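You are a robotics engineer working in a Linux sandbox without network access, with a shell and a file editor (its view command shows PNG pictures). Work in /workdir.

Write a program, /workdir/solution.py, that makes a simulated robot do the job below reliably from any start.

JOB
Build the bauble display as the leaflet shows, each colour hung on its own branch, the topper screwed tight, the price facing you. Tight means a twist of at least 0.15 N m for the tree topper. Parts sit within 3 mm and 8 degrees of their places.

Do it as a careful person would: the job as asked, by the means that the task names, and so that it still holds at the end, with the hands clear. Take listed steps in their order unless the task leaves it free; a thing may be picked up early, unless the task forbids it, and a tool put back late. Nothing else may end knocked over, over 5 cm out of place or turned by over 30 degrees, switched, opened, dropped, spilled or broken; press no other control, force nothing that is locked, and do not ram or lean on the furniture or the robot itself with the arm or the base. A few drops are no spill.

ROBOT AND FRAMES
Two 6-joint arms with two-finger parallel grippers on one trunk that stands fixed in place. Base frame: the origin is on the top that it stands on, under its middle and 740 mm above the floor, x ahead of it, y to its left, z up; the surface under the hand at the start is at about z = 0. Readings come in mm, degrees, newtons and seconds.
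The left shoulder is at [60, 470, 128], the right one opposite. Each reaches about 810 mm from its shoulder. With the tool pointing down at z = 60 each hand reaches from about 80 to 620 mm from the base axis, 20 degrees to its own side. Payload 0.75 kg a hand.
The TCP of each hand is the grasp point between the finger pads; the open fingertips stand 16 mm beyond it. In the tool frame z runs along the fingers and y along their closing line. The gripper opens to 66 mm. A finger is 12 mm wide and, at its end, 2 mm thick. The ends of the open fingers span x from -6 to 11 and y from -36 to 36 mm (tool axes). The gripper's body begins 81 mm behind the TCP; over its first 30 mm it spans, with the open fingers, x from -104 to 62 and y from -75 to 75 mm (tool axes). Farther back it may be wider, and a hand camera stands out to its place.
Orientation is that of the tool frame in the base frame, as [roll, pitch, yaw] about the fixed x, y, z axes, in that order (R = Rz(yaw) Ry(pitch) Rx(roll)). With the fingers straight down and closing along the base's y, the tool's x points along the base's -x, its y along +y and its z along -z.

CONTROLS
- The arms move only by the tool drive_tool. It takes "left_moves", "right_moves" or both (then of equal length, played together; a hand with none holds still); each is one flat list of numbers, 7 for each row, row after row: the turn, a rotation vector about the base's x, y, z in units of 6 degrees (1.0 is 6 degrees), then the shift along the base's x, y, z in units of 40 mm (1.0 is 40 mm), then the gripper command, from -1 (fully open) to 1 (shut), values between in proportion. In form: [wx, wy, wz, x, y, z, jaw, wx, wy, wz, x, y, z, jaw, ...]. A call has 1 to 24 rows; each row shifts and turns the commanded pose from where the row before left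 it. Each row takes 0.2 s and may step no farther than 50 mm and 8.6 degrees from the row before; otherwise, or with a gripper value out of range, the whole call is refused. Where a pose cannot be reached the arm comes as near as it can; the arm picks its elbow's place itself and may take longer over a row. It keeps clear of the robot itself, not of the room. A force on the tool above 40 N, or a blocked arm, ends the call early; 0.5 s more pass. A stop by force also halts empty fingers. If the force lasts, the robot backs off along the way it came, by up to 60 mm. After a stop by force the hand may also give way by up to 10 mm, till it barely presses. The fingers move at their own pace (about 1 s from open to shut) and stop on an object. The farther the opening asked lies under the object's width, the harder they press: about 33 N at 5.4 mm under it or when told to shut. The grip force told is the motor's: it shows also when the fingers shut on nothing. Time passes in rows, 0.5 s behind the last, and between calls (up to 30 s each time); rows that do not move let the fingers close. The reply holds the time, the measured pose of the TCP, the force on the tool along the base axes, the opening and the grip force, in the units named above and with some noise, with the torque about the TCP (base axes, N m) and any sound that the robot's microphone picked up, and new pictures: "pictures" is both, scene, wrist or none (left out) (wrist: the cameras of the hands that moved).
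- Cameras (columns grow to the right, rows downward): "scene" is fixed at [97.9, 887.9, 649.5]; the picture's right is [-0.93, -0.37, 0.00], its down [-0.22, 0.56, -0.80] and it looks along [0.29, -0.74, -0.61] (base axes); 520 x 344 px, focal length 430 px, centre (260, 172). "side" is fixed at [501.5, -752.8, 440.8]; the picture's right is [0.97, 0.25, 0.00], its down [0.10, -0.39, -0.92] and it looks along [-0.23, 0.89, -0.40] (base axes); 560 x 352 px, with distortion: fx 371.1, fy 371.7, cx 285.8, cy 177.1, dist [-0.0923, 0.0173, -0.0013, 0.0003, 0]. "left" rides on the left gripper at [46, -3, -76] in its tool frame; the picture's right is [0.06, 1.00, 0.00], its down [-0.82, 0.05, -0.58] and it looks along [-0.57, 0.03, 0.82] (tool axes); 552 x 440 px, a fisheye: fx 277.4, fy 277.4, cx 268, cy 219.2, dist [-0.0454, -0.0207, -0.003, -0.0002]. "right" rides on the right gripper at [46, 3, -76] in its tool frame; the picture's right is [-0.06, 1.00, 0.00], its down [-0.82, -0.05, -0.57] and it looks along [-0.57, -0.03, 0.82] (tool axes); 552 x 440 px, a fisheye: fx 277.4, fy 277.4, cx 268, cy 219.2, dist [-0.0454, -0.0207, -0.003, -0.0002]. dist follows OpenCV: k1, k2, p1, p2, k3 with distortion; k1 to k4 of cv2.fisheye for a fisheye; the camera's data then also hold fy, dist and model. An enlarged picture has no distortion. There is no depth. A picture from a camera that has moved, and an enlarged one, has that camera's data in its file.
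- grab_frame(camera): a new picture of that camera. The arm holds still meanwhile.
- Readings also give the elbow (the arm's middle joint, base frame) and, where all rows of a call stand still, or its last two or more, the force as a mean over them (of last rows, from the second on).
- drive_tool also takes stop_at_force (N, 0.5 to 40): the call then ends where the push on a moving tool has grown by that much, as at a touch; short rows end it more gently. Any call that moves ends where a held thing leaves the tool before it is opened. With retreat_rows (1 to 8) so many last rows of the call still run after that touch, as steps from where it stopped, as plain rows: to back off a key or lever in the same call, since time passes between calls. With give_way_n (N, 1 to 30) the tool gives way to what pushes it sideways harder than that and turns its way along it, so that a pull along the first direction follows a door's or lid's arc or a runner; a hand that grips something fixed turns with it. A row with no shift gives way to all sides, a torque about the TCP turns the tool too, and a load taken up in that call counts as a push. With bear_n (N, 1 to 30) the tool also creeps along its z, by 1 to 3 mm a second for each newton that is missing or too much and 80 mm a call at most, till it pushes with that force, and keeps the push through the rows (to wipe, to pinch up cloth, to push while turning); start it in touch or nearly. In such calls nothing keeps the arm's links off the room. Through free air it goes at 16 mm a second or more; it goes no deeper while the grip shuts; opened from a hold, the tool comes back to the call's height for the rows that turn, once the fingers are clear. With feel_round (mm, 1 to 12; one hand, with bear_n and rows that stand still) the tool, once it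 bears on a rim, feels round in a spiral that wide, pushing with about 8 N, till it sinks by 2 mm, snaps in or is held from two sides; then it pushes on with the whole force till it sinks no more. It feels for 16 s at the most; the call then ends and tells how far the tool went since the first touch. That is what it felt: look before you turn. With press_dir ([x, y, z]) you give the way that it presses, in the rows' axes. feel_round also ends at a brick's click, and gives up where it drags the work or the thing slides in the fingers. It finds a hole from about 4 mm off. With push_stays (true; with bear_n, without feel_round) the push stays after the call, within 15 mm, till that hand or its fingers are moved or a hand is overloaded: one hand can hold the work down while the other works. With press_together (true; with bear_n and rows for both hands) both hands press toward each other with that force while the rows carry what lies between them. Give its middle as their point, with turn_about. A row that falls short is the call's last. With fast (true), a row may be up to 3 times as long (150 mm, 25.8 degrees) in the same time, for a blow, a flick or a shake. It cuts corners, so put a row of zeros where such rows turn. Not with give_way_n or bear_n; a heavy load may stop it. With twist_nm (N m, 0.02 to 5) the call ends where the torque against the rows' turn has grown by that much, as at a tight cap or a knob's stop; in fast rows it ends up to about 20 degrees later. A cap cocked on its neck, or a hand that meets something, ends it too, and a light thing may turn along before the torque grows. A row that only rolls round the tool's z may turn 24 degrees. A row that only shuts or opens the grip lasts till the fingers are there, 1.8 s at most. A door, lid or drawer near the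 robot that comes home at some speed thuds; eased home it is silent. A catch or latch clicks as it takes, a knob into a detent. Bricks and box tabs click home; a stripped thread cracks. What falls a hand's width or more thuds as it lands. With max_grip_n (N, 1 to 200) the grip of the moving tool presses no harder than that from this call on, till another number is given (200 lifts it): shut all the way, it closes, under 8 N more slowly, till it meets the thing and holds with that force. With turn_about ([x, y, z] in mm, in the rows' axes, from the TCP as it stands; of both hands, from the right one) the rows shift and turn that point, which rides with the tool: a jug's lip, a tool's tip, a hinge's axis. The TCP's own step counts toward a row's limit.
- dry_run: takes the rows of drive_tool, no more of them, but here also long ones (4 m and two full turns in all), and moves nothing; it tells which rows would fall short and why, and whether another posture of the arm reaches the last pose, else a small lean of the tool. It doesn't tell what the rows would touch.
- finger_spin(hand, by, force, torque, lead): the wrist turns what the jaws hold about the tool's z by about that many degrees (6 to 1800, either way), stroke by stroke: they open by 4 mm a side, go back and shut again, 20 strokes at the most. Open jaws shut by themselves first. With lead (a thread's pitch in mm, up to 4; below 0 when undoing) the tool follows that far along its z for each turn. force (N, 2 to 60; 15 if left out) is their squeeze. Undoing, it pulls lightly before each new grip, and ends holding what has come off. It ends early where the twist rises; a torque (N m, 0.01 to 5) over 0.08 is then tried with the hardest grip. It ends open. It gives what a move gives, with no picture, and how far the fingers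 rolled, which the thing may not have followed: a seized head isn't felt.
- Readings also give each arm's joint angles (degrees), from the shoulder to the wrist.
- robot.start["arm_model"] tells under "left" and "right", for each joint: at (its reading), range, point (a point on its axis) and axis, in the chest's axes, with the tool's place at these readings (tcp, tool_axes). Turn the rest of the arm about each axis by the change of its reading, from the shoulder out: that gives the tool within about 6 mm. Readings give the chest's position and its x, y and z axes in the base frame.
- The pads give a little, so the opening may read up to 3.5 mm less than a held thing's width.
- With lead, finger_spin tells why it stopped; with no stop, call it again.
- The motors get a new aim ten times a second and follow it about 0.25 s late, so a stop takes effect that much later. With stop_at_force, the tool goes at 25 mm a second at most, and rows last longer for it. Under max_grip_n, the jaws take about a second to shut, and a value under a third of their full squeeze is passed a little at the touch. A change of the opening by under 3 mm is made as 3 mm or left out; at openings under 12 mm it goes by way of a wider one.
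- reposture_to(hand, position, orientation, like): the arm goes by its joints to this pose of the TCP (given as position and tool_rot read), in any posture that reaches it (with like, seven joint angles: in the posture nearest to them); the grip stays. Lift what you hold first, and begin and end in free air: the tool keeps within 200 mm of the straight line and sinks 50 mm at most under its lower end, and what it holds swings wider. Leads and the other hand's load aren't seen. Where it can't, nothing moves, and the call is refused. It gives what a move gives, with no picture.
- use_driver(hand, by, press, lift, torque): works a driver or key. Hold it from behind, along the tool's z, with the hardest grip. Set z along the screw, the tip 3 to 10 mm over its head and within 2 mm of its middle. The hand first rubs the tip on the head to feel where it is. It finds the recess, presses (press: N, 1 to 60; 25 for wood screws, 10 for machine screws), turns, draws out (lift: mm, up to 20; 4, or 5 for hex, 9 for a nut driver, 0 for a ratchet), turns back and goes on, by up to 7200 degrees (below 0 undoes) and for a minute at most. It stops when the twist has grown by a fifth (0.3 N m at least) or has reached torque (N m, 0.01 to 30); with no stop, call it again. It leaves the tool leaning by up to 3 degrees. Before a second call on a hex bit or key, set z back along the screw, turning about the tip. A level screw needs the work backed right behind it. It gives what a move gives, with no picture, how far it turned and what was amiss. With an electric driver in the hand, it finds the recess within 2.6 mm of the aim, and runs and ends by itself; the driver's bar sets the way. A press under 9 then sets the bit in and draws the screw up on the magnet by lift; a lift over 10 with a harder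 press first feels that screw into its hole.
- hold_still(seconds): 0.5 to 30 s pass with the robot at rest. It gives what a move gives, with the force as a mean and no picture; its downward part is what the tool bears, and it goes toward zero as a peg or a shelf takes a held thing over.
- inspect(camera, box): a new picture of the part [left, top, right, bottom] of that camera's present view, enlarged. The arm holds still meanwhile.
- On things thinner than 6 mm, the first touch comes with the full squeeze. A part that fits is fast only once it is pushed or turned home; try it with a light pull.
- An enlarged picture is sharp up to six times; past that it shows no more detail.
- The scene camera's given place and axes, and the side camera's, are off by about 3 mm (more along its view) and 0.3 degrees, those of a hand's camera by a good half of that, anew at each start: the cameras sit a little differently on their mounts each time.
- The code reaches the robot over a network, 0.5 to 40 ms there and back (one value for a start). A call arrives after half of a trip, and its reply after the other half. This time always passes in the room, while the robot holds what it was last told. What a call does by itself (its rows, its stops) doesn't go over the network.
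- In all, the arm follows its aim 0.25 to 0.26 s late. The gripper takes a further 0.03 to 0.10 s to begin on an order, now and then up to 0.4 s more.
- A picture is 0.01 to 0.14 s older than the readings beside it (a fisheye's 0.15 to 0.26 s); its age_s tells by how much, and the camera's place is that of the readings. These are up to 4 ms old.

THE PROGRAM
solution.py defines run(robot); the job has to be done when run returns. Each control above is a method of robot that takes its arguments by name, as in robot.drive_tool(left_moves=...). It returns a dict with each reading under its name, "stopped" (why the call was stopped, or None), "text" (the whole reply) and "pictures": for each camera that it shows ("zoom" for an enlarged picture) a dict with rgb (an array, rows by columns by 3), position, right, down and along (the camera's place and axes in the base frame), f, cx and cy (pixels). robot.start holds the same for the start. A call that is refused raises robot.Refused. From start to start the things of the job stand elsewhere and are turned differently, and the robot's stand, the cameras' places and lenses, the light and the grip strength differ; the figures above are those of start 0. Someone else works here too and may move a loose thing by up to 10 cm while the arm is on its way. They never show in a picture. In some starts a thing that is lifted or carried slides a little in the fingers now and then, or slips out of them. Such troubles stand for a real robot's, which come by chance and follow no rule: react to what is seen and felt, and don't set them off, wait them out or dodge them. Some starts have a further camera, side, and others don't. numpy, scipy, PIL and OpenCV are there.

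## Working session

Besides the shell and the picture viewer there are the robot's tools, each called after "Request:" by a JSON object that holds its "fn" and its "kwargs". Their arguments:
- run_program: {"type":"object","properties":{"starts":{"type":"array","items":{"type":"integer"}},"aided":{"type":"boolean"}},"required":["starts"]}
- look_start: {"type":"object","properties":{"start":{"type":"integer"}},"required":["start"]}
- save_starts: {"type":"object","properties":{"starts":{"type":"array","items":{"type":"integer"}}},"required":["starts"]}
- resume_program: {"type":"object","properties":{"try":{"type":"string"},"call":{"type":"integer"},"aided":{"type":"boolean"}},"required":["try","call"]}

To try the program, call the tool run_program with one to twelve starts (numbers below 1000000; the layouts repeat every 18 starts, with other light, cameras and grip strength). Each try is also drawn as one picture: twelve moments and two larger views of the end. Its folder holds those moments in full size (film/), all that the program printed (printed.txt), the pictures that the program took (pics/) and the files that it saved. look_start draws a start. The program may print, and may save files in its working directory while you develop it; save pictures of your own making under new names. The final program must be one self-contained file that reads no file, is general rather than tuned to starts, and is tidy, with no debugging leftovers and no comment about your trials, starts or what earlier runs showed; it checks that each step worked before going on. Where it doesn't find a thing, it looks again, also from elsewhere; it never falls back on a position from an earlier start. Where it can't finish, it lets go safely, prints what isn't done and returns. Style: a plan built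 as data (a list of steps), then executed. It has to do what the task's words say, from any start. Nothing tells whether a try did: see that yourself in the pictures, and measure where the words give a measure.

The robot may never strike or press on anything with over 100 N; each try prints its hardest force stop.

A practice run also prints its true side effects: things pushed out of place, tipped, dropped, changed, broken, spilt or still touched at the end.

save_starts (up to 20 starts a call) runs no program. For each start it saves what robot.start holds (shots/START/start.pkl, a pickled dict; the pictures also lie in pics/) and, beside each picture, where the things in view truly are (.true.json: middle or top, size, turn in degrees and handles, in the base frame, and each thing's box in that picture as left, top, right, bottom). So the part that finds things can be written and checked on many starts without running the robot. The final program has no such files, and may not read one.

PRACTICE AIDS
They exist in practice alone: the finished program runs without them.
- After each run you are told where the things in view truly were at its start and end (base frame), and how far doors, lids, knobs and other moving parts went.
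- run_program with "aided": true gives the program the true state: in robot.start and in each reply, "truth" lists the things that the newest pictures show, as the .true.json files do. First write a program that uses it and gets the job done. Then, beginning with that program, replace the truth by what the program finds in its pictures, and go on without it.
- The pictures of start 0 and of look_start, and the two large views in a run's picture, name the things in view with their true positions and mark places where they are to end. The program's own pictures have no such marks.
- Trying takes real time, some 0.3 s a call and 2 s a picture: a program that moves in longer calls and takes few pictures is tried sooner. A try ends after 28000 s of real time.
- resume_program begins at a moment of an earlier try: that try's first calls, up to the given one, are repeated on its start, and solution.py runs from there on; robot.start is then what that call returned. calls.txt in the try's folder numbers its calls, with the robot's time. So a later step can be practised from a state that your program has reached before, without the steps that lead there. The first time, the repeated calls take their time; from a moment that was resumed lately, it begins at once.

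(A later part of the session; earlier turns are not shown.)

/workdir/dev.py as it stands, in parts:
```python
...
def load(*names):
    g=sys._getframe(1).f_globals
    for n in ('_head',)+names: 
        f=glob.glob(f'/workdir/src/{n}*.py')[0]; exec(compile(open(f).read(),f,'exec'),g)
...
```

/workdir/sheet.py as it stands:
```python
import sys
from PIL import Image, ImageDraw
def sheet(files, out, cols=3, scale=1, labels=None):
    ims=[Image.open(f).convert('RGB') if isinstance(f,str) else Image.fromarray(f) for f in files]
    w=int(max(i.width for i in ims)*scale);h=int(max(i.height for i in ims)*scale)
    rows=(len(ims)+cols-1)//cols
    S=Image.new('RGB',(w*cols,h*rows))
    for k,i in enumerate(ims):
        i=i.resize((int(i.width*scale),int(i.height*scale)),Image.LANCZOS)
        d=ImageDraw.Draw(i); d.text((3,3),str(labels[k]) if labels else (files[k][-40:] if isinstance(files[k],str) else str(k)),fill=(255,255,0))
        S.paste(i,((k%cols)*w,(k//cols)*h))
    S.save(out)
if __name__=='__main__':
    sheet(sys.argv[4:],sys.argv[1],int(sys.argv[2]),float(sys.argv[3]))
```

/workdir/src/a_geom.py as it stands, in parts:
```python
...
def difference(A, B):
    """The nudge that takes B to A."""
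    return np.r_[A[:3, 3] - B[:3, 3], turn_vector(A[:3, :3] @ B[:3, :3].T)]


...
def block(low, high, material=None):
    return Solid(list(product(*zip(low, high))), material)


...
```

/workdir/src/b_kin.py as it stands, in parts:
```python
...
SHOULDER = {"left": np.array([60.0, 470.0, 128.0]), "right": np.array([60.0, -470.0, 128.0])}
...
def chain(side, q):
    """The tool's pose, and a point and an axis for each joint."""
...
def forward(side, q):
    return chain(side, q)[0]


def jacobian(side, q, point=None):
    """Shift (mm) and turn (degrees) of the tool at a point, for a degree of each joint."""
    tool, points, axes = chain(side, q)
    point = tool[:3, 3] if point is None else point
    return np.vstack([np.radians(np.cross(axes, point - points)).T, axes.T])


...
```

```bash
cd /workdir; ls; wc -l src/*.py *.py; cat src/_head.py src/a_geom.py src/b_kin.py
```

```text
cal_006_start0.pkl
cal_006_start13.pkl
cal_006_start5.pkl
dev.py
exp_common.py
g.py
kin.py
lib0.py
mos.py
pics
runs
sheet.py
shots
solution.py
src
start0
t1.py
t2.py
v
zs.py
    8 src/_head.py
  226 src/a_geom.py
   66 src/b_kin.py
  209 src/c_vision.py
   24 dev.py
   49 exp_common.py
   19 g.py
   48 kin.py
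   38 lib0.py
   19 mos.py
   14 sheet.py
  387 solution.py
   33 t1.py
   11 t2.py
    7 zs.py
 1158 total
from itertools import product

import cv2
import numpy as np
from scipy.optimize import least_squares
from scipy.spatial import ConvexHull
from scipy.spatial.transform import Rotation

# ---------------------------------------------------------------- poses

def turn(vector):
    """Rotation matrix of a rotation vector in degrees."""
    return cv2.Rodrigues(np.radians(np.asarray(vector, float)))[0]


def turn_vector(R):
    return np.degrees(Rotation.from_matrix(R).as_rotvec())


def rot_x(a):
    return turn([a, 0, 0])


def rot_y(a):
    return turn([0, a, 0])


def rot_z(a):
    return turn([0, 0, a])


def pose(p=(0, 0, 0), R=None):
    T = np.eye(4)
    T[:3, 3] = p
    if R is not None:
        T[:3, :3] = R
    return T


def upright(x, y, z=0.0, yaw=0.0):
    return pose((x, y, z), rot_z(yaw))


def inverse(T):
    return pose(-T[:3, :3].T @ T[:3, 3], T[:3, :3].T)


def carry(T, points):
    return np.asarray(points, float) @ T[:3, :3].T + T[:3, 3]


def shifted(T, d):
    return pose(T[:3, 3] + d, T[:3, :3])


def nudged(T, d):
    """T shifted by d[:3] and turned by d[3:] about its own origin, in the outer axes."""
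    return pose(T[:3, 3] + d[:3], turn(d[3:]) @ T[:3, :3])


def difference(A, B):
    """The nudge that takes B to A."""
    return np.r_[A[:3, 3] - B[:3, 3], turn_vector(A[:3, :3] @ B[:3, :3].T)]


def heading(v):
    return float(np.degrees(np.arctan2(v[1], v[0])))


def wrap(a, period=360.0):
    return (a + period / 2) % period - period / 2


def unit(v):
    v = np.asarray(v, float)
    return v / (np.linalg.norm(v, axis=-1, keepdims=True) + 1e-12)


def lean(T):
    """Degrees between the z axis of T and the vertical."""
    return float(np.degrees(np.arccos(np.clip(T[2, 2], -1, 1))))


def pointing(azimuth, tilt):
    """Tool axes with the fingers tilted from straight down toward an azimuth, closing level."""
    return rot_z(azimuth) @ rot_y(180 - tilt)


# ---------------------------------------------------------------- shapes
# Every shape gives its outline as seen from an eye, what it hides, and distances to it.

def along_edges(a, b, spacing):
    """Points spread over the segments a-b, and the segment that each belongs to."""
    counts = np.maximum(1, np.round(np.linalg.norm(b - a, axis=1) / spacing)).astype(int)
    index = np.repeat(np.arange(len(a)), counts)
    step = np.arange(len(index)) - np.repeat(np.cumsum(counts) - counts, counts)
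    return a[index] + ((step + 0.5) / counts[index])[:, None] * (b - a)[index], index


class Solid:
    """The convex hull of some points."""

    def __init__(self, points, material=None, creases=True):
        self.material, self.creases = material, creases
        self.corners = np.asarray(points, float)
        hull = ConvexHull(self.corners)
        self.planes = np.unique(np.round(hull.equations, 6), axis=0)
        edges = []
        for i, (face, neighbours) in enumerate(zip(hull.simplices, hull.neighbors)):
            for k, j in enumerate(neighbours):
                if j > i and hull.equations[i, :3] @ hull.equations[j, :3] < 0.99999:
                    edges.append((face[k - 1], face[k - 2], i, j))
        a, b, i, j = np.array(edges).T
        self.a, self.b = self.corners[a], self.corners[b]
        self.n1, self.n2 = hull.equations[i, :3], hull.equations[j, :3]

    def outline(self, eye, spacing):
        sight = unit(eye - self.a)
        f1, f2 = (sight * self.n1).sum(1), (sight * self.n2).sum(1)
        rim = (f1 > 0) != (f2 > 0)
        sharp = (self.n1 * self.n2).sum(1) < 0.6
        keep = rim | (sharp & (np.minimum(f1, f2) > 0.15) & self.creases)
        points, i = along_edges(self.a[keep], self.b[keep], spacing)
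        return points, unit(self.b - self.a)[keep][i], unit(self.n1 + self.n2)[keep][i], rim[keep][i]

    def hides(self, eye, points, margin):
        start = self.planes[:, :3] @ eye + self.planes[:, 3] - margin
        slope = (points - eye) @ self.planes[:, :3].T
        t = -start / np.where(np.abs(slope) < 1e-9, 1e-9, slope)
        enter = np.where(slope < 0, t, 0).max(1)
        leave = np.where(slope >= 0, t, 1).min(1)
        return enter < np.minimum(leave, 1)

    def distance(self, points):
        return (points @ self.planes[:, :3].T + self.planes[:, 3]).max(1)

    def skin(self, spacing):
        return np.vstack([self.corners, along_edges(self.a, self.b, spacing)[0]])


class Rod:
    """A capsule from a to b; with a = b, a ball."""

    def __init__(self, a, b, radius, material=None):
        self.a, self.b = np.asarray(a, float), np.asarray(b, float)
        self.radius, self.material = radius, material
        self.length = np.linalg.norm(self.b - self.a)

    def outline(self, eye, spacing):
        if self.length > 0:
            axis = unit(self.b - self.a)
            centres = along_edges(self.a[None], self.b[None], spacing)[0]
            toward = eye - self.a - axis * ((eye - self.a) @ axis)
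            side = unit(np.cross(axis, toward))
            across = np.repeat([side, -side], len(centres), axis=0)
            centres = np.vstack([centres, centres])
            tangents = np.tile(axis, (len(centres), 1))
        else:
            toward = eye - self.a
            u = unit(np.cross(toward, [0.3, 0.5, 0.8]))
            v = unit(np.cross(toward, u))
            t = np.linspace(0, 2 * np.pi, max(8, int(2 * np.pi * self.radius / spacing)), endpoint=False)[:, None]
            across, tangents, centres = np.cos(t) * u + np.sin(t) * v, np.cos(t) * v - np.sin(t) * u, self.a
        s = min(self.radius / (np.linalg.norm(toward) + 1e-9), 0.99)
        out = across * np.sqrt(1 - s * s) + unit(toward) * s
        return centres + self.radius * out, tangents, out, np.ones(len(out), bool)

    def hides(self, eye, points, margin):
        ray, axis, gap = points - eye, self.b - self.a, eye - self.a
        rr, ra, aa = (ray * ray).sum(1), ray @ axis, axis @ axis
        s = np.clip((rr * (gap @ axis) - ra * (ray @ gap)) / (rr * aa - ra * ra + 1e-9), 0, 1)
        t = np.clip((s * ra - ray @ gap) / rr, 0, 1)
        return self.distance(eye + t[:, None] * ray) < margin

    def distance(self, points):
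        axis = self.b - self.a
        s = np.clip((points - self.a) @ axis / (axis @ axis + 1e-9), 0, 1)
        return np.linalg.norm(points - self.a - s[:, None] * axis, axis=1) - self.radius

    def skin(self, spacing):
        spine = np.vstack([self.a, along_edges(self.a[None], self.b[None], spacing)[0], self.b])
        ways = np.vstack([np.eye(3), -np.eye(3), unit(list(product((-1, 1), repeat=3)))])
        return np.unique((spine[:, None] + self.radius * ways).reshape(-1, 3), axis=0)


class Face:
    """The rim of a flat patch or an opening. Its material is what shows inside."""

    def __init__(self, corners, normal, material="dark"):
        self.a = np.asarray(corners, float)
        self.b = np.roll(self.a, -1, axis=0)
        self.normal, self.material = np.asarray(normal, float), material

    def outline(self, eye, spacing):
        keep = unit(eye - self.a) @ self.normal > 0.15
        points, i = along_edges(self.a[keep], self.b[keep], spacing)
        tangents = unit(self.b - self.a)[keep][i]
        out = np.cross(tangents, self.normal)
        out *= np.sign(((points - self.a.mean(0)) * out).sum(1))[:, None]
        return points, tangents, out, np.ones(len(out), bool)

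    def hides(self, eye, points, margin):
        return np.zeros(len(points), bool)

    def distance(self, points):
        return np.full(len(points), np.inf)

    def skin(self, spacing):
        return self.a


def ring(radius, z, sides=32):
    t = 2 * np.pi * (np.arange(sides) + 0.5) / sides
    return np.c_[radius * np.cos(t), radius * np.sin(t), np.full(sides, z)]


def rectangle(half_x, half_y, z, corner=0.0, centre=(0, 0)):
    t = np.radians([0, 30, 60, 90] if corner else [45])
    arcs = [(sx * (half_x - corner + corner * np.cos(a)), sy * (half_y - corner + corner * np.sin(a)))
            for sx, sy in ((1, 1), (-1, 1), (-1, -1), (1, -1)) for a in t[::sx * sy]]
    return np.c_[np.array(arcs) + centre, np.full(len(arcs), z)]


def block(low, high, material=None):
    return Solid(list(product(*zip(low, high))), material)


def lathe(profile, material=None, sides=32):
    return Solid(np.vstack([ring(r, z, sides) for r, z in profile]), material, creases=False)


def ball(centre, radius, material=None):
    return Rod(centre, centre, radius, material)

# ---------------------------------------------------------------- the arms' geometry

SHOULDER = {"left": np.array([60.0, 470.0, 128.0]), "right": np.array([60.0, -470.0, 128.0])}
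UPPER_ARM, FOREARM, HAND = np.array([59.55, 0.0, 300.0]), 300.0, 199.8
JOINT_LOW = np.array([-170, -98, 22, -168, -100, -168.0])
JOINT_HIGH = np.array([170, 66, 170, 168, 121, 168.0])
TOOL_AXES = rot_y(90)


def chain(side, q):
    """The tool's pose, and a point and an axis for each joint."""
    waist = rot_z(q[0])
    elbow = SHOULDER[side] + waist @ rot_y(q[1]) @ UPPER_ARM
    fore = waist @ rot_y(q[1] + q[2] - 90)
    wrist = elbow + FOREARM * fore[:, 0]
    hand = fore @ rot_x(q[3]) @ rot_y(q[4])
    tool = pose(wrist + HAND * hand[:, 0], hand @ rot_x(q[5]) @ TOOL_AXES)
    points = np.array([SHOULDER[side], SHOULDER[side], elbow, wrist, wrist, wrist])
    axes = np.array([waist[:, 2], waist[:, 1], waist[:, 1], fore[:, 0], hand[:, 1], hand[:, 0]])
    return tool, points, axes


def forward(side, q):
    return chain(side, q)[0]


def jacobian(side, q, point=None):
    """Shift (mm) and turn (degrees) of the tool at a point, for a degree of each joint."""
    tool, points, axes = chain(side, q)
    point = tool[:3, 3] if point is None else point
    return np.vstack([np.radians(np.cross(axes, point - points)).T, axes.T])


def joints_for(side, T, near=None):
    """Joint angles that give a tool pose, or None beyond the arm's length."""
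    w = T[:3, 3] - HAND * T[:3, 2] - SHOULDER[side]
    upper = np.linalg.norm(UPPER_ARM)
    c = (w @ w - upper ** 2 - FOREARM ** 2) / (2 * upper * FOREARM)
    if abs(c) > 1:
        return None
    bend, crank = np.arccos(c), np.arctan2(UPPER_ARM[0], UPPER_ARM[2])
    rise = np.arctan2(w[2], np.hypot(w[0], w[1])) + np.arctan2(FOREARM * np.sin(bend), upper + FOREARM * c)
    arm = [heading(w), 90 - np.degrees(crank + rise), np.degrees(bend + crank)]
    M = (rot_z(arm[0]) @ rot_y(arm[1] + arm[2] - 90)).T @ T[:3, :3] @ TOOL_AXES.T
    wrist = np.degrees([np.arctan2(M[1, 0], -M[2, 0]), np.arccos(np.clip(M[0, 0], -1, 1)), np.arctan2(M[0, 1], M[0, 2])])
    if near is not None:
        ways = [near[3:] + wrap(x - near[3:]) for x in (wrist, wrist * [1, -1, 1] + [180, 0, 180])]
        wrist = min(ways, key=lambda x: np.abs(x - near[3:]).sum())
    return np.r_[arm, wrist]


def within_limits(q):
    return q is not None and bool(np.all(q > JOINT_LOW) and np.all(q < JOINT_HIGH))


def read_joints(side, reply):
    """The joint angles, refined by the finer readings of the tool and the elbow."""
    sign = -1 if side == "left" else 1
    q = np.array(reply[side + "_joint angles"])[[0, 1, 3, 4, 5, 6]] * [sign, 1, 1, sign, 1, sign]
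    read = pose(reply[side + "_position"], Rotation.from_euler("xyz", reply[side + "_tool_rot"], degrees=True).as_matrix())
    tool, points, _ = chain(side, q)
    elbow = jacobian(side, q, points[2])[:3] * [1, 1, 0, 0, 0, 0]
    A = np.vstack([jacobian(side, q), 0.3 * elbow, np.eye(6)])
    b = np.r_[difference(read, tool), 0.3 * (reply[side + "_elbow"] - points[2]), np.zeros(6)]
    return q + np.linalg.lstsq(A, b, rcond=None)[0]
```

```bash
cd /workdir; cat src/c_vision.py; cat exp_common.py dev.py t1.py t2.py
```

```text
# ---------------------------------------------------------------- pictures

def ramp(x, zero, one):
    return np.clip((x - zero) / (one - zero), 0, 1)


# How much a pixel looks like each material, from its redness u, blueness v and lightness l,
# all as logarithms and measured against the table top.
MATERIALS = {
    "brass": lambda u, v, l: ramp(v, -0.27, -0.5) * ramp(u, -0.05, 0.08) * ramp(u, 0.9, 0.7),
    "green": lambda u, v, l: ramp(u, -0.05, -0.25) * ramp(v, 0.1, -0.03),
    "brown": lambda u, v, l: ramp(u, 0.04, 0.16) * ramp(u, 0.85, 0.7) * ramp(v, -0.5, -0.35) * ramp(v, 0.1, 0.0) * ramp(l, -0.1, -0.4),
    "wood": lambda u, v, l: ramp(u, 0.03, 0.09) * ramp(u, 0.45, 0.3) * ramp(v, -0.06, -0.15) * ramp(v, -0.55, -0.4) * ramp(l, -0.7, -0.3),
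    "marble": lambda u, v, l: ramp(l + 3 * v, -0.2, 0.5) * ramp(np.abs(u), 0.1, 0.05),
    "red": lambda u, v, l: ramp(u, 0.45, 0.75) * ramp(v - 0.2 * u, 0.08, -0.04),
    "pink": lambda u, v, l: ramp(u, 0.2, 0.4) * ramp(v - 0.2 * u, -0.04, 0.08),
    "blue": lambda u, v, l: ramp(u, -0.05, -0.25) * ramp(v, 0.05, 0.2),
    "dark": lambda u, v, l: ramp(l, 0.2, -2.0),
}


def table_tint(rgb):
    """The colour of the table and the wall, which fill most of a wide picture."""
    c = rgb[::3, ::3].reshape(-1, 3) + 1.0
    u, v = np.log(c[:, 0] / c[:, 1]), np.log(c[:, 2] / c[:, 1])
    plain = (c[:, 1] > 60) & (np.abs(u) < 0.3) & (v > -0.45) & (v < 0.1)
    return np.exp([np.median(u[plain]), 0, np.median(v[plain])])


def sample(image, uv):
    xy = np.ascontiguousarray(uv, np.float32).reshape(-1, uv.shape[-2], 2)
    out = cv2.remap(image, xy, None, cv2.INTER_LINEAR, borderMode=cv2.BORDER_REPLICATE)
    return out.reshape(uv.shape[:-1] + image.shape[2:])


class Picture:
    def __init__(self, data, tint):
        self.f, self.centre = data["f"], np.array([data["cx"], data["cy"]]) - 0.5
        self.dist = data["dist"] if data.get("model") == "fisheye" else None
        self.colour = cv2.GaussianBlur(data["rgb"].astype(np.float32), (0, 0), 0.7) / tint.astype(np.float32)
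        self.size = np.array(self.colour.shape[1::-1])
        logs = np.log(self.colour + 6)
        u, v, green = logs[..., 0] - logs[..., 1], logs[..., 2] - logs[..., 1], logs[..., 1]
        plain = (np.abs(u) < 0.04) & (np.abs(v) < 0.04) & (green > np.log(70))
        level = np.median(green[plain]) if plain.mean() > 0.05 else np.log(140)
        self.features, self.maps = (u, v, green - level), {}

    def material(self, name):
        if name not in self.maps:
            self.maps[name] = MATERIALS[name](*self.features).astype(np.float32)
        return self.maps[name]

    def bent(self, angle):
        return angle * (1 + sum(k * angle ** (2 * i + 2) for i, k in enumerate(self.dist)))

    def project(self, points):
        """Pixels of points given in the camera's frame."""
        if self.dist is None:
            return self.centre + self.f * points[:, :2] / np.maximum(points[:, 2:], 1e-3)
        r = np.linalg.norm(points[:, :2], axis=1, keepdims=True) + 1e-9
        return self.centre + self.f * points[:, :2] / r * self.bent(np.minimum(np.arctan2(r, points[:, 2:]), 1.3))

    def rays(self, uv):
        xy = (np.atleast_2d(uv) - self.centre) / self.f
        if self.dist is not None:
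            r, angles = np.linalg.norm(xy, axis=1, keepdims=True) + 1e-9, np.linspace(0, 1.3, 200)
            xy = xy / r * np.tan(np.interp(r, self.bent(angles), angles))
        return unit(np.c_[xy, np.ones(len(xy))])

    def shows(self, points, border=4):
        uv = self.project(points)
        return (unit(points)[:, 2] > 0.5) & np.all((uv > border) & (uv < self.size - 1 - border), axis=1)


# ---------------------------------------------------------------- fitting shapes to pictures

class Outline:
    """Points on the edges of a body that a picture should show."""

    def __init__(self, picture, shapes, place, others, gap=4.0):
        eye = inverse(place)[:3, 3]
        parts, names = [], []
        for shape in shapes:
            if shape.material is None:
                continue
            spacing = max(0.15, gap * np.linalg.norm(shape.a.reshape(-1, 3).mean(0) - eye) / picture.f)
            points, tangents, out, rim = shape.outline(eye, spacing)
            seen = carry(place, points)
            keep = picture.shows(seen)
            for other in shapes:
                if other is not shape and keep.any():
                    keep[keep] = ~other.hides(eye, points[keep], -0.05)
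            for other_shapes, other_place, margin in others:
                back = inverse(other_place)
                for other in other_shapes:
                    if keep.any():
                        keep[keep] = ~other.hides(back[:3, 3], carry(back, seen[keep]), margin)
            parts.append(np.c_[points, tangents, out, rim][keep])
            names += [shape.material] * int(keep.sum())
        table = np.vstack(parts)
        self.picture, self.points, self.rim = picture, table[:, :3], table[:, 9] > 0
        self.names = np.array(names)
        self.uv = self.pixels(place)
        along = unit(self.pixels(place, 0.05 * table[:, 3:6]) - self.uv)
        self.normals = along[:, ::-1] * [1, -1]
        self.normals *= np.where(((self.pixels(place, 0.05 * table[:, 6:9]) - self.uv) * self.normals).sum(1) < 0, -1, 1)[:, None]

    def pixels(self, place, offset=0.0):
        return self.picture.project(carry(place, self.points + offset))

    def edges(self, reach):
        """For each point the offset of the likeliest edge along its normal, and a weight."""
        steps = np.arange(-reach - 3, reach + 3.1, 0.5)
        uv = self.uv[:, None] + steps[:, None] * self.normals[:, None]
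        side = self.normals[:, None, ::-1] * [1.2, -1.2]
        colour = sum(sample(self.picture.colour, uv + k * side) for k in (-1, 0, 1)) / 3
        slope = np.linalg.norm(colour[:, 2:] - colour[:, :-2], axis=2)[:, 4:-4]
        level = colour[:, 5:-5].mean(2)
        peak = (slope[:, 1:-1] >= slope[:, :-2]) & (slope[:, 1:-1] > slope[:, 2:])
        trust = ramp(slope / (level + 25), 0.015, 0.09)[:, 1:-1] * peak
        for name in set(self.names):
            rows = self.names == name
            m = sample(self.picture.material(name), uv[rows])
            inner, outer = m[:, 2:-10], m[:, 10:-2]
            if name in ("dark", "marble"):
                trust[rows] *= ramp(inner - outer, 0.0, 0.1)
            else:
                trust[rows] *= np.where(self.rim[rows, None], 0.15 * inner + 0.85 * ramp(inner - outer, 0, 0.4), np.minimum(inner, outer))
        offsets = steps[6:-6]
        score = trust * np.exp(-0.8 * (offsets / reach) ** 2) * (slope[:, 1:-1] / (slope.max(1, keepdims=True) + 1e-6)) ** 0.3
        rows, best = np.arange(len(score)), score.argmax(1)
        a, b, c = slope[rows, best], slope[rows, best + 1], slope[rows, best + 2]
        return offsets[best] + 0.25 * np.clip((c - a) / (2 * b - a - c + 1e-6), -1, 1), trust[rows, best]

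    def slide(self, reach, turns=(0,)):
        """The shift and turn in the picture that best lays the outline on its materials."""
        blur = max(1.5, reach / 16)
        grid = np.array(list(product(np.arange(-reach, reach + 1, blur), repeat=2)))
        chosen = np.flatnonzero(self.rim)[::max(1, int(self.rim.sum()) // 150)]
        middle, best = self.uv.mean(0), (-np.inf, self.uv)
        slopes = {}
        for name in set(self.names[chosen]):
            smooth = cv2.GaussianBlur(self.picture.material(name), (0, 0), blur)
            slopes[name] = np.dstack(np.gradient(smooth)[::-1])
        for angle in turns:
            R = rot_z(angle)[:2, :2]
            uv, score = middle + (self.uv - middle) @ R.T, np.zeros(len(grid))
            for name, slope in slopes.items():
                rows = chosen[self.names[chosen] == name]
                score -= (sample(slope, uv[rows] + grid[:, None]) * (self.normals[rows] @ R.T)).sum((1, 2))
            score *= 1 - 0.15 * (grid ** 2).sum(1) / reach ** 2
            if score.max() > best[0]:
                best = (score.max(), uv + grid[score.argmax()])
        return best[1]


class Fit:
    """Finds the numbers x for which layout(x) explains some pictures.

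    layout(x) lists, for each picture, (picture, targets, cover): targets are (shapes, place) pairs to
    be matched, cover are (shapes, place, margin) that may hide them; a place is in the camera's frame.
    """

    def __init__(self, layout, spread, slide=0, turns=(0,), reaches=(10, 6, 4, 2.5, 2)):
        spread = np.asarray(spread, float)
        self.layout, self.prior = layout, np.linalg.inv(spread) if spread.ndim == 2 else np.diag(spread ** -2.0)
        self.x, self.information = np.zeros(len(spread)), self.prior
        self.support, self.counts = [], []
        if slide:
            outlines, slopes = self.linear()
            for outline, J in zip(outlines, slopes):
                if outline.rim.sum() > 10:
                    moved = (outline.slide(slide, turns) - outline.uv).ravel()
                    A, w = J.reshape(-1, len(self.x)), 3.0 / len(J)
                    self.information = self.information + w * A.T @ A
                    self.x = self.x + np.linalg.solve(self.information, w * A.T @ (moved - A @ self.x))
        for reach in reaches:
            self.refine(reach)

    def places(self, x):
        return [place for _, targets, _ in self.layout(x) for _, place in targets]

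    def linear(self):
        outlines = [Outline(picture, shapes, place, [(s, p, 0.3) for k, (s, p) in enumerate(targets) if k != i] + list(cover))
                    for picture, targets, cover in self.layout(self.x) for i, (shapes, place) in enumerate(targets)]
        varied = [self.places(self.x + 0.01 * e) for e in np.eye(len(self.x))]
        return outlines, [np.stack([o.pixels(v[k]) - o.uv for v in varied], axis=2) / 0.01 for k, o in enumerate(outlines)]

    def refine(self, reach):
        self.outlines, slopes = self.linear()
        self.counts = [len(o.uv) for o in self.outlines]
        self.support = [0.0] * len(self.counts)
        if not sum(self.counts):
            return
        A = np.vstack([np.einsum("nk,nkx->nx", o.normals, J) for o, J in zip(self.outlines, slopes)])
        offsets, trust = np.hstack([o.edges(reach) for o in self.outlines if len(o.uv)])
        step = np.zeros(len(self.x))
        for scale in np.geomspace(reach, max(0.5, reach / 5), 6):
            w = trust / (1 + ((offsets - A @ step) / scale) ** 2) ** 2 / max(1.5, reach / 2) ** 2
            self.information = self.prior + (A.T * w) @ A
            step = np.linalg.solve(self.information, (A.T * w) @ offsets - self.prior @ self.x)
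        self.x = self.x + step
        self.misses = offsets - A @ step
        self.found = (np.abs(self.misses) < 1.0) & (trust > 0.25)
        self.support = [part.mean() if len(part) else 0.0 for part in np.split(self.found, np.cumsum(self.counts)[:-1])]

    def doubt(self):
        return np.sqrt(np.diag(np.linalg.inv(self.information)))

import pickle
LOG=[]
class Rec:
    def __init__(s,robot): s.r=robot; s.start=robot.start; s.Refused=robot.Refused; s.last=robot.start; LOG.append(('start',{},robot.start))
    def __getattr__(s,n):
        def f(**k):
            r=getattr(s.r,n)(**k); LOG.append((n,k,r))
            if 'left_position' in r: s.last=r
            return r
        return f
def save(): pickle.dump(LOG,open('log.pkl','wb'))
def proj0(pic,P):
    P=np.atleast_2d(P)-pic['position']; x,y,z=P@pic['right'],P@pic['down'],P@pic['along']
    r=np.hypot(x,y)+1e-9; t=np.arctan2(r,z); k=pic['dist']; td=t*(1+k[0]*t**2+k[1]*t**4+k[2]*t**6+k[3]*t**8)
    return np.c_[pic['cx']+pic['f']*x/r*td,pic['cy']+pic['f']*y/r*td]
class A0:
    def __init__(s,robot,side):
        s.r=robot; s.side=side; s.jaw=-1; s.aim=forward(side,s.q())
        T=forward(side,s.q()); p=robot.start['pictures'][side]; s.pic=p
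        s.mount=inverse(T)@pose(p['position'],np.array([p['right'],p['down'],p['along']]).T)
    def q(s): return read_joints(s.side,s.r.last)
    def drive(s,Ts,rest=1,**k):
        rows=[]
        for T in Ts:
            d=difference(T,s.aim); s.aim=T; rows.append([*(d[3:]/6),*(d[:3]/40),s.jaw])
        rows+=[[0]*6+[s.jaw]]*rest
        for i in range(0,len(rows),24):
            r=s.r.drive_tool(**{s.side+'_moves':[float(x) for row in rows[i:i+24] for x in row]},**k)
            if r['stopped']: print('stopped',r['stopped']); break
            for key in r:
                if 'out of reach' in key: print(r[key])
        return r
    def goq(s,q,**k):
        q0=joints_for(s.side,s.aim,s.q()); n=1
        while True:
            Ts=[forward(s.side,q0+(q-q0)*t) for t in np.linspace(0,1,n+1)]
            D=np.array([difference(a,b) for a,b in zip(Ts[1:],Ts)])
            if np.linalg.norm(D[:,:3],axis=1).max()<40 and np.linalg.norm(D[:,3:],axis=1).max()<7.5: break
            n+=1
        return s.drive(Ts[1:],**k)
    def line(s,T,step=40,**k):
        d=difference(T,s.aim); n=int(max(1,np.ceil(np.linalg.norm(d[:3])/step),np.ceil(np.linalg.norm(d[3:])/7.5)))
        return s.drive([nudged(s.aim,d*t) for t in np.arange(1,n+1)/n],**k)
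    def cam(s,T=None):
        C=(forward(s.side,s.q()) if T is None else T)@s.mount
        return {**s.pic,'position':C[:3,3],'right':C[:3,0],'down':C[:3,1],'along':C[:3,2]}
    def zoom(s,P,margin=25):
        uv=proj0(s.cam(),P); lo=uv.min(0)-margin; hi=uv.max(0)+margin
        return s.r.inspect(camera=s.side,box=[int(max(lo[0],0)),int(max(lo[1],0)),int(min(hi[0],552)),int(min(hi[1],440))])['pictures']['zoom']
import pickle,glob,os,sys
import numpy as np
np.set_printoptions(precision=2,suppress=True,linewidth=170)
def load(*names):
    g=sys._getframe(1).f_globals
    for n in ('_head',)+names: 
        f=glob.glob(f'/workdir/src/{n}*.py')[0]; exec(compile(open(f).read(),f,'exec'),g)
def log(run): return pickle.load(open(glob.glob(f'/workdir/runs/{run}*/log.pkl')[0],'rb'))
def draw(fit,k=0,scale=1,gain=1.2):
    import cv2
    pics=[]
    for o in fit.outlines:
        if not any(o.picture is p for p in pics): pics.append(o.picture)
    pic=pics[k]; im=cv2.resize(np.clip(pic.colour*gain,0,255).astype(np.uint8),None,fx=scale,fy=scale,interpolation=cv2.INTER_CUBIC)
    P=fit.places(fit.x); i=0
    for o,pl in zip(fit.outlines,P):
        n=len(o.uv)
        if o.picture is pic:
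            for (u,v),f in zip(o.pixels(pl),fit.found[i:i+n]): cv2.circle(im,(int(((u+.5)*scale-.5)*16),int(((v+.5)*scale-.5)*16)),14,(0,255,255) if f else (255,0,255),-1,cv2.LINE_AA,4)
        i+=n
    return im
def campose(p):
    from scipy.spatial.transform import Rotation
    T=np.eye(4); T[:3,3]=p['position']; T[:3,:3]=Rotation.from_matrix(np.array([p['right'],p['down'],p['along']]).T).as_matrix(); return T
from dev import *
load('a_','b_','c_')
from sheet import sheet
import time
def base_shapes(g=np.zeros(8)):
    H=30+g[0]; w=4+g[1]; sh=266+g[2]
    return [Solid(np.vstack([rectangle(65,65,0,4),rectangle(65,65,H-.1,4)])),Face(rectangle(65,65,H,4),(0,0,1),'marble'),
      Solid(np.vstack([rectangle(w,w,H),rectangle(w,w,sh),rectangle(3,3,269)]),'brass',creases=False),
      lathe([(2.9,269),(2.9,282),(2.2,283)],'brass',16),
      Face(rectangle(15.3+g[3],2.2+g[4],H,centre=(0,-48+g[5])),(0,0,1))]
BASE=base_shapes()
def finger(s,w=66):
    return Solid([(x,s*(w/2+y),z) for x,y,z in [(-6,0,16),(6,0,16),(-6,3,16),(6,3,16),(-29,4,-57),(32,4,-48),(-29,25,-57),(32,25,-48),(-20,25,-80),(20,25,-80),(-20,4,-80),(20,4,-80)]])
FING=[finger(1),finger(-1)]
def views(run):
    L=log(run); b=[t for t in L[0][2]['truth'] if t['name']=='marble base'][0]; B=upright(*b['centre'][:2],0,b['yaw'])
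    tint={s:table_tint(L[0][2]['pictures'][s]['rgb']) for s in ('left','right')}
    last=L[0][2]; prev=last
    for i,(n,k,r) in enumerate(L):
        if 'left_position' in r: prev=last; last=r
        if n=='inspect':
            s=k['camera']; z=r['pictures']['zoom']; yield i,s,Picture(z,tint[s]),campose(z),read_joints(s,last),read_joints(s,prev),B
if __name__=='__main__':
  for run in sys.argv[1:]:
    out=[];ims=[]
    for i,s,pic,C,q,qp,B in views(run):
        t=time.time(); T=forward(s,q); mount=inverse(T)@C
        def layout(x): return [(pic,[(BASE,inverse(nudged(T,x)@mount)@B)],[(FING,inverse(mount),2)])]
        f=Fit(layout,[15]*3+[4]*3,slide=60,turns=(-6,-3,0,3,6),reaches=(14,10,6,4,2.5,2))
        out.append((i,s,q,qp,mount,nudged(T,f.x),f.information,f.support[0],B)); ims.append(draw(f))
        if f.support[0]<0.8: print(i,s,f.x,f.doubt(),round(f.support[0],2),round(time.time()-t,2))
    pickle.dump(out,open(f'cal_{run}.pkl','wb'))
    sheet([ims[i] for i in (0,7,20,31,45,60)],'v/a.png',3)
from dev import *
load('a_','b_')
for run in ('006_start0','006_start5','006_start13'):
    D=pickle.load(open(f'cal_{run}.pkl','rb'))
    for side in ('left','right'):
        E=[]
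        for i,s,q,qp,mount,T,info,sup,B in D:
            if s!=side or sup<0.8: continue
            d=difference(T,forward(s,q)); J=jacobian(s,q); dq=np.linalg.solve(J.T@info@J+np.eye(6)/25,J.T@info@d); E.append(dq)
            if run=='006_start0' and side=='left': print(i,q.round(0),np.sign(q-qp).astype(int),dq)
        print(run,side,len(E),np.mean(E,0),np.std(E,0))
```

View /workdir/start0/pics/000_scene.png

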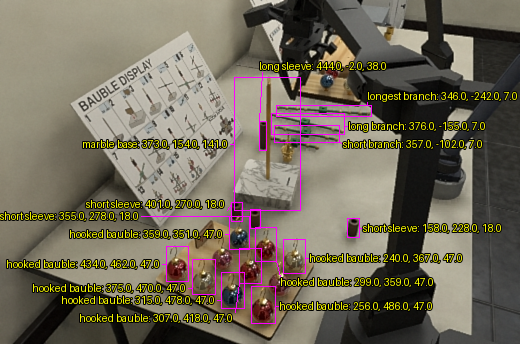

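```bash
cd /workdir; cat > t3.py <<'E'
from dev import *
load('a_','b_')
def feats(s,q,model):
    tool,pts,axes=chain(s,q); J=jacobian(s,q); R=tool[:3,:3]
    cols=[]
    if 'j' in model: cols.append(J)
    if 't' in model: cols.append(np.block([[R,np.zeros((3,3))],[np.zeros((3,3)),R]]))
    if 'g' in model:
        # gravity torque proxies
        m=[(0.8,(pts[1]+pts[2])/2),(0.9,(pts[2]+pts[3])/2),(1.0,tool[:3,3]-120*tool[:3,2])]
        tq=np.zeros(6)
        for j in range(6):
            for k,(w,p) in enumerate(m):
                if (k==0 and j>1) or (k==1 and j>3): continue
                tq[j]+=np.cross(p-pts[j],[0,0,-w])@axes[j]/300
        cols.append((J*tq)[:,1:5])
    if 'b' in model:
        p=tool[:3,3]-SHOULDER[s]
        cols.append(np.block([[np.eye(3),np.radians(np.cross(np.eye(3),p)).T],[np.zeros((3,3)),np.eye(3)]]))
    if 's' in model:
        cols.append(J*np.sin(np.radians(q))); cols.append(J*np.cos(np.radians(q)))
    if 'l' in model:
        cols.append(J*np.radians(q))
    if 'S' in model:
        cols.append(J*np.sin(2*np.radians(q))); cols.append(J*np.cos(2*np.radians(q)))
    return np.hstack(cols)
if __name__=='__main__':
 for run in ('006_start0','006_start5','006_start13'):
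    D=pickle.load(open(f'cal_{run}.pkl','rb'))
    for side in ('left','right'):
        V=[d for d in D if d[1]==side and d[7]>0.75]
        for model in ('j','t','jt','jtb','jtg','jtbg','jtbl','jtbs','jtbgs'):
            A=[];b=[];Fs=[];ds=[]
            for i,s,q,qp,mount,T,info,sup,B in V:
                Lc=np.linalg.cholesky(np.linalg.inv(np.linalg.inv(info)+np.diag([.1]*3+[.03]*3)**2)).T
                F=feats(s,q,model); d=difference(T,forward(s,q)); A.append(Lc@F); b.append(Lc@d); Fs.append(F); ds.append(d)
            A=np.vstack(A); b=np.hstack(b); x=np.linalg.solve(A.T@A+np.eye(A.shape[1])/9,A.T@b)
            res=np.array([d-F@x for F,d in zip(Fs,ds)])
            print(run,side,len(V),model.ljust(6),'chi %.1f'%np.sqrt(np.mean((A@x-b)**2)),res.std(0), x if model in('jt',) else '')
E
python t3.py
```

```text
006_start0 left 38 j      chi 9.2 [2.26 2.47 2.42 0.44 0.59 0.3 ] 
006_start0 left 38 t      chi 54.7 [6.63 5.88 5.59 3.19 2.33 0.82] 
006_start0 left 38 jt     chi 7.6 [3.81 3.18 2.4  0.3  0.36 0.32] [-2.72 -0.27 -0.7   4.47 -2.39 -0.6   3.77  0.55  3.36 -0.04  0.16 -0.6 ]
006_start0 left 38 jtb    chi 5.4 [0.98 1.61 0.95 0.32 0.27 0.33] 
006_start0 left 38 jtg    chi 6.0 [2.77 2.36 1.96 0.31 0.28 0.4 ] 
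006_start0 left 38 jtbg   chi 5.0 [0.91 1.74 1.03 0.35 0.28 0.34] 
006_start0 left 38 jtbl   chi 4.0 [1.3  2.5  1.5  0.27 0.27 0.4 ] 
006_start0 left 38 jtbs   chi 3.4 [0.96 2.07 0.94 0.28 0.3  0.38] 
006_start0 left 38 jtbgs  chi 3.3 [0.89 1.87 1.1  0.24 0.26 0.36] 
006_start0 right 38 j      chi 1.6 [0.58 1.01 1.35 0.22 0.1  0.07] 
006_start0 right 38 t      chi 12.8 [2.85 2.57 1.68 1.1  0.28 0.31] 
006_start0 right 38 jt     chi 1.3 [0.59 0.89 1.28 0.19 0.12 0.07] [-0.32  0.42 -0.51  0.28  2.3  -0.86 -0.88 -1.91 -2.16  0.04 -0.03 -0.86]
006_start0 right 38 jtb    chi 0.9 [0.58 0.54 1.43 0.21 0.11 0.08] 
006_start0 right 38 jtg    chi 1.3 [0.55 0.88 1.28 0.2  0.12 0.07] 
006_start0 right 38 jtbg   chi 0.9 [0.5  0.62 1.37 0.2  0.12 0.07] 
006_start0 right 38 jtbl   chi 0.9 [0.54 0.52 1.36 0.2  0.11 0.08] 
006_start0 right 38 jtbs   chi 0.8 [0.56 0.53 1.42 0.21 0.1  0.09] 
006_start0 right 38 jtbgs  chi 0.8 [0.54 0.56 1.42 0.21 0.1  0.08] 
006_start5 left 38 j      chi 4.2 [1.06 1.14 1.53 0.24 0.34 0.07] 
006_start5 left 38 t      chi 19.9 [2.09 1.7  1.9  0.86 1.52 0.51] 
006_start5 left 38 jt     chi 2.7 [1.58 1.54 1.55 0.17 0.16 0.12] [ 0.33 -0.46 -0.01 -1.62 -0.75 -0.63  1.72  0.32  2.13 -0.13  0.19 -0.63]
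006_start5 left 38 jtb    chi 0.9 [0.77 0.55 0.67 0.12 0.13 0.07] 
006_start5 left 38 jtg    chi 2.3 [1.21 1.32 1.45 0.18 0.18 0.13] 
006_start5 left 38 jtbg   chi 0.8 [0.71 0.58 0.64 0.11 0.1  0.08] 
006_start5 left 38 jtbl   chi 0.8 [0.62 0.58 0.59 0.11 0.09 0.1 ] 
006_start5 left 38 jtbs   chi 0.8 [0.63 0.56 0.56 0.12 0.08 0.11] 
006_start5 left 38 jtbgs  chi 0.7 [0.61 0.54 0.56 0.11 0.08 0.11] 
006_start5 right 38 j      chi 2.5 [0.82 0.98 1.76 0.22 0.1  0.1 ] 
006_start5 right 38 t      chi 4.5 [1.38 1.53 1.86 0.26 0.1  0.15] 
006_start5 right 38 jt     chi 1.4 [0.84 0.83 1.44 0.15 0.09 0.11] [ 0.3   0.29 -0.38 -0.23 -0.3   0.13  1.98  2.09 -1.82  0.4  -0.09  0.13]
006_start5 right 38 jtb    chi 1.2 [0.74 0.57 1.57 0.18 0.09 0.1 ] 
006_start5 right 38 jtg    chi 1.3 [0.84 0.72 1.44 0.15 0.08 0.1 ] 
006_start5 right 38 jtbg   chi 1.2 [0.68 0.61 1.56 0.17 0.08 0.1 ] 
006_start5 right 38 jtbl   chi 1.1 [0.63 0.56 1.52 0.16 0.07 0.09] 
006_start5 right 38 jtbs   chi 1.1 [0.62 0.59 1.42 0.17 0.08 0.1 ] 
006_start5 right 38 jtbgs  chi 1.0 [0.64 0.57 1.39 0.17 0.08 0.1 ] 
006_start13 left 37 j      chi 2.3 [0.73 1.16 1.15 0.09 0.08 0.06] 
006_start13 left 37 t      chi 7.8 [1.4  1.21 1.4  0.5  0.24 0.14] 
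006_start13 left 37 jt     chi 1.7 [1.21 1.   1.16 0.1  0.08 0.07] [-0.47  0.01 -0.61  0.31 -0.08  0.33  0.12  1.63  1.32  0.03 -0.06  0.33]
006_start13 left 37 jtb    chi 0.6 [0.34 0.5  0.63 0.09 0.07 0.06] 
006_start13 left 37 jtg    chi 1.6 [1.19 1.05 1.11 0.13 0.12 0.06] 
006_start13 left 37 jtbg   chi 0.6 [0.33 0.48 0.6  0.08 0.06 0.05] 
006_start13 left 37 jtbl   chi 0.5 [0.27 0.39 0.53 0.07 0.05 0.06] 
006_start13 left 37 jtbs   chi 0.5 [0.3  0.42 0.51 0.08 0.05 0.07] 
006_start13 left 37 jtbgs  chi 0.5 [0.29 0.42 0.51 0.07 0.05 0.07] 
006_start13 right 38 j      chi 3.7 [2.09 2.13 2.3  0.15 0.11 0.15] 
006_start13 right 38 t      chi 10.9 [2.34 2.49 2.9  0.63 0.7  0.29] 
006_start13 right 38 jt     chi 1.4 [1.08 1.61 1.68 0.15 0.11 0.1 ] [-0.57  0.1   0.27  1.35  0.31  0.42  2.9   1.79 -4.83  0.14 -0.05  0.42]
006_start13 right 38 jtb    chi 1.0 [0.58 1.23 1.69 0.15 0.11 0.12] 
006_start13 right 38 jtg    chi 1.3 [1.04 1.53 1.63 0.14 0.12 0.11] 
006_start13 right 38 jtbg   chi 1.0 [0.57 1.24 1.67 0.14 0.11 0.12] 
006_start13 right 38 jtbl   chi 0.9 [0.63 1.04 1.49 0.12 0.07 0.1 ] 
006_start13 right 38 jtbs   chi 0.8 [0.63 0.96 1.36 0.12 0.08 0.1 ] 
006_start13 right 38 jtbgs  chi 0.8 [0.64 0.97 1.31 0.12 0.08 0.1 ] 
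```

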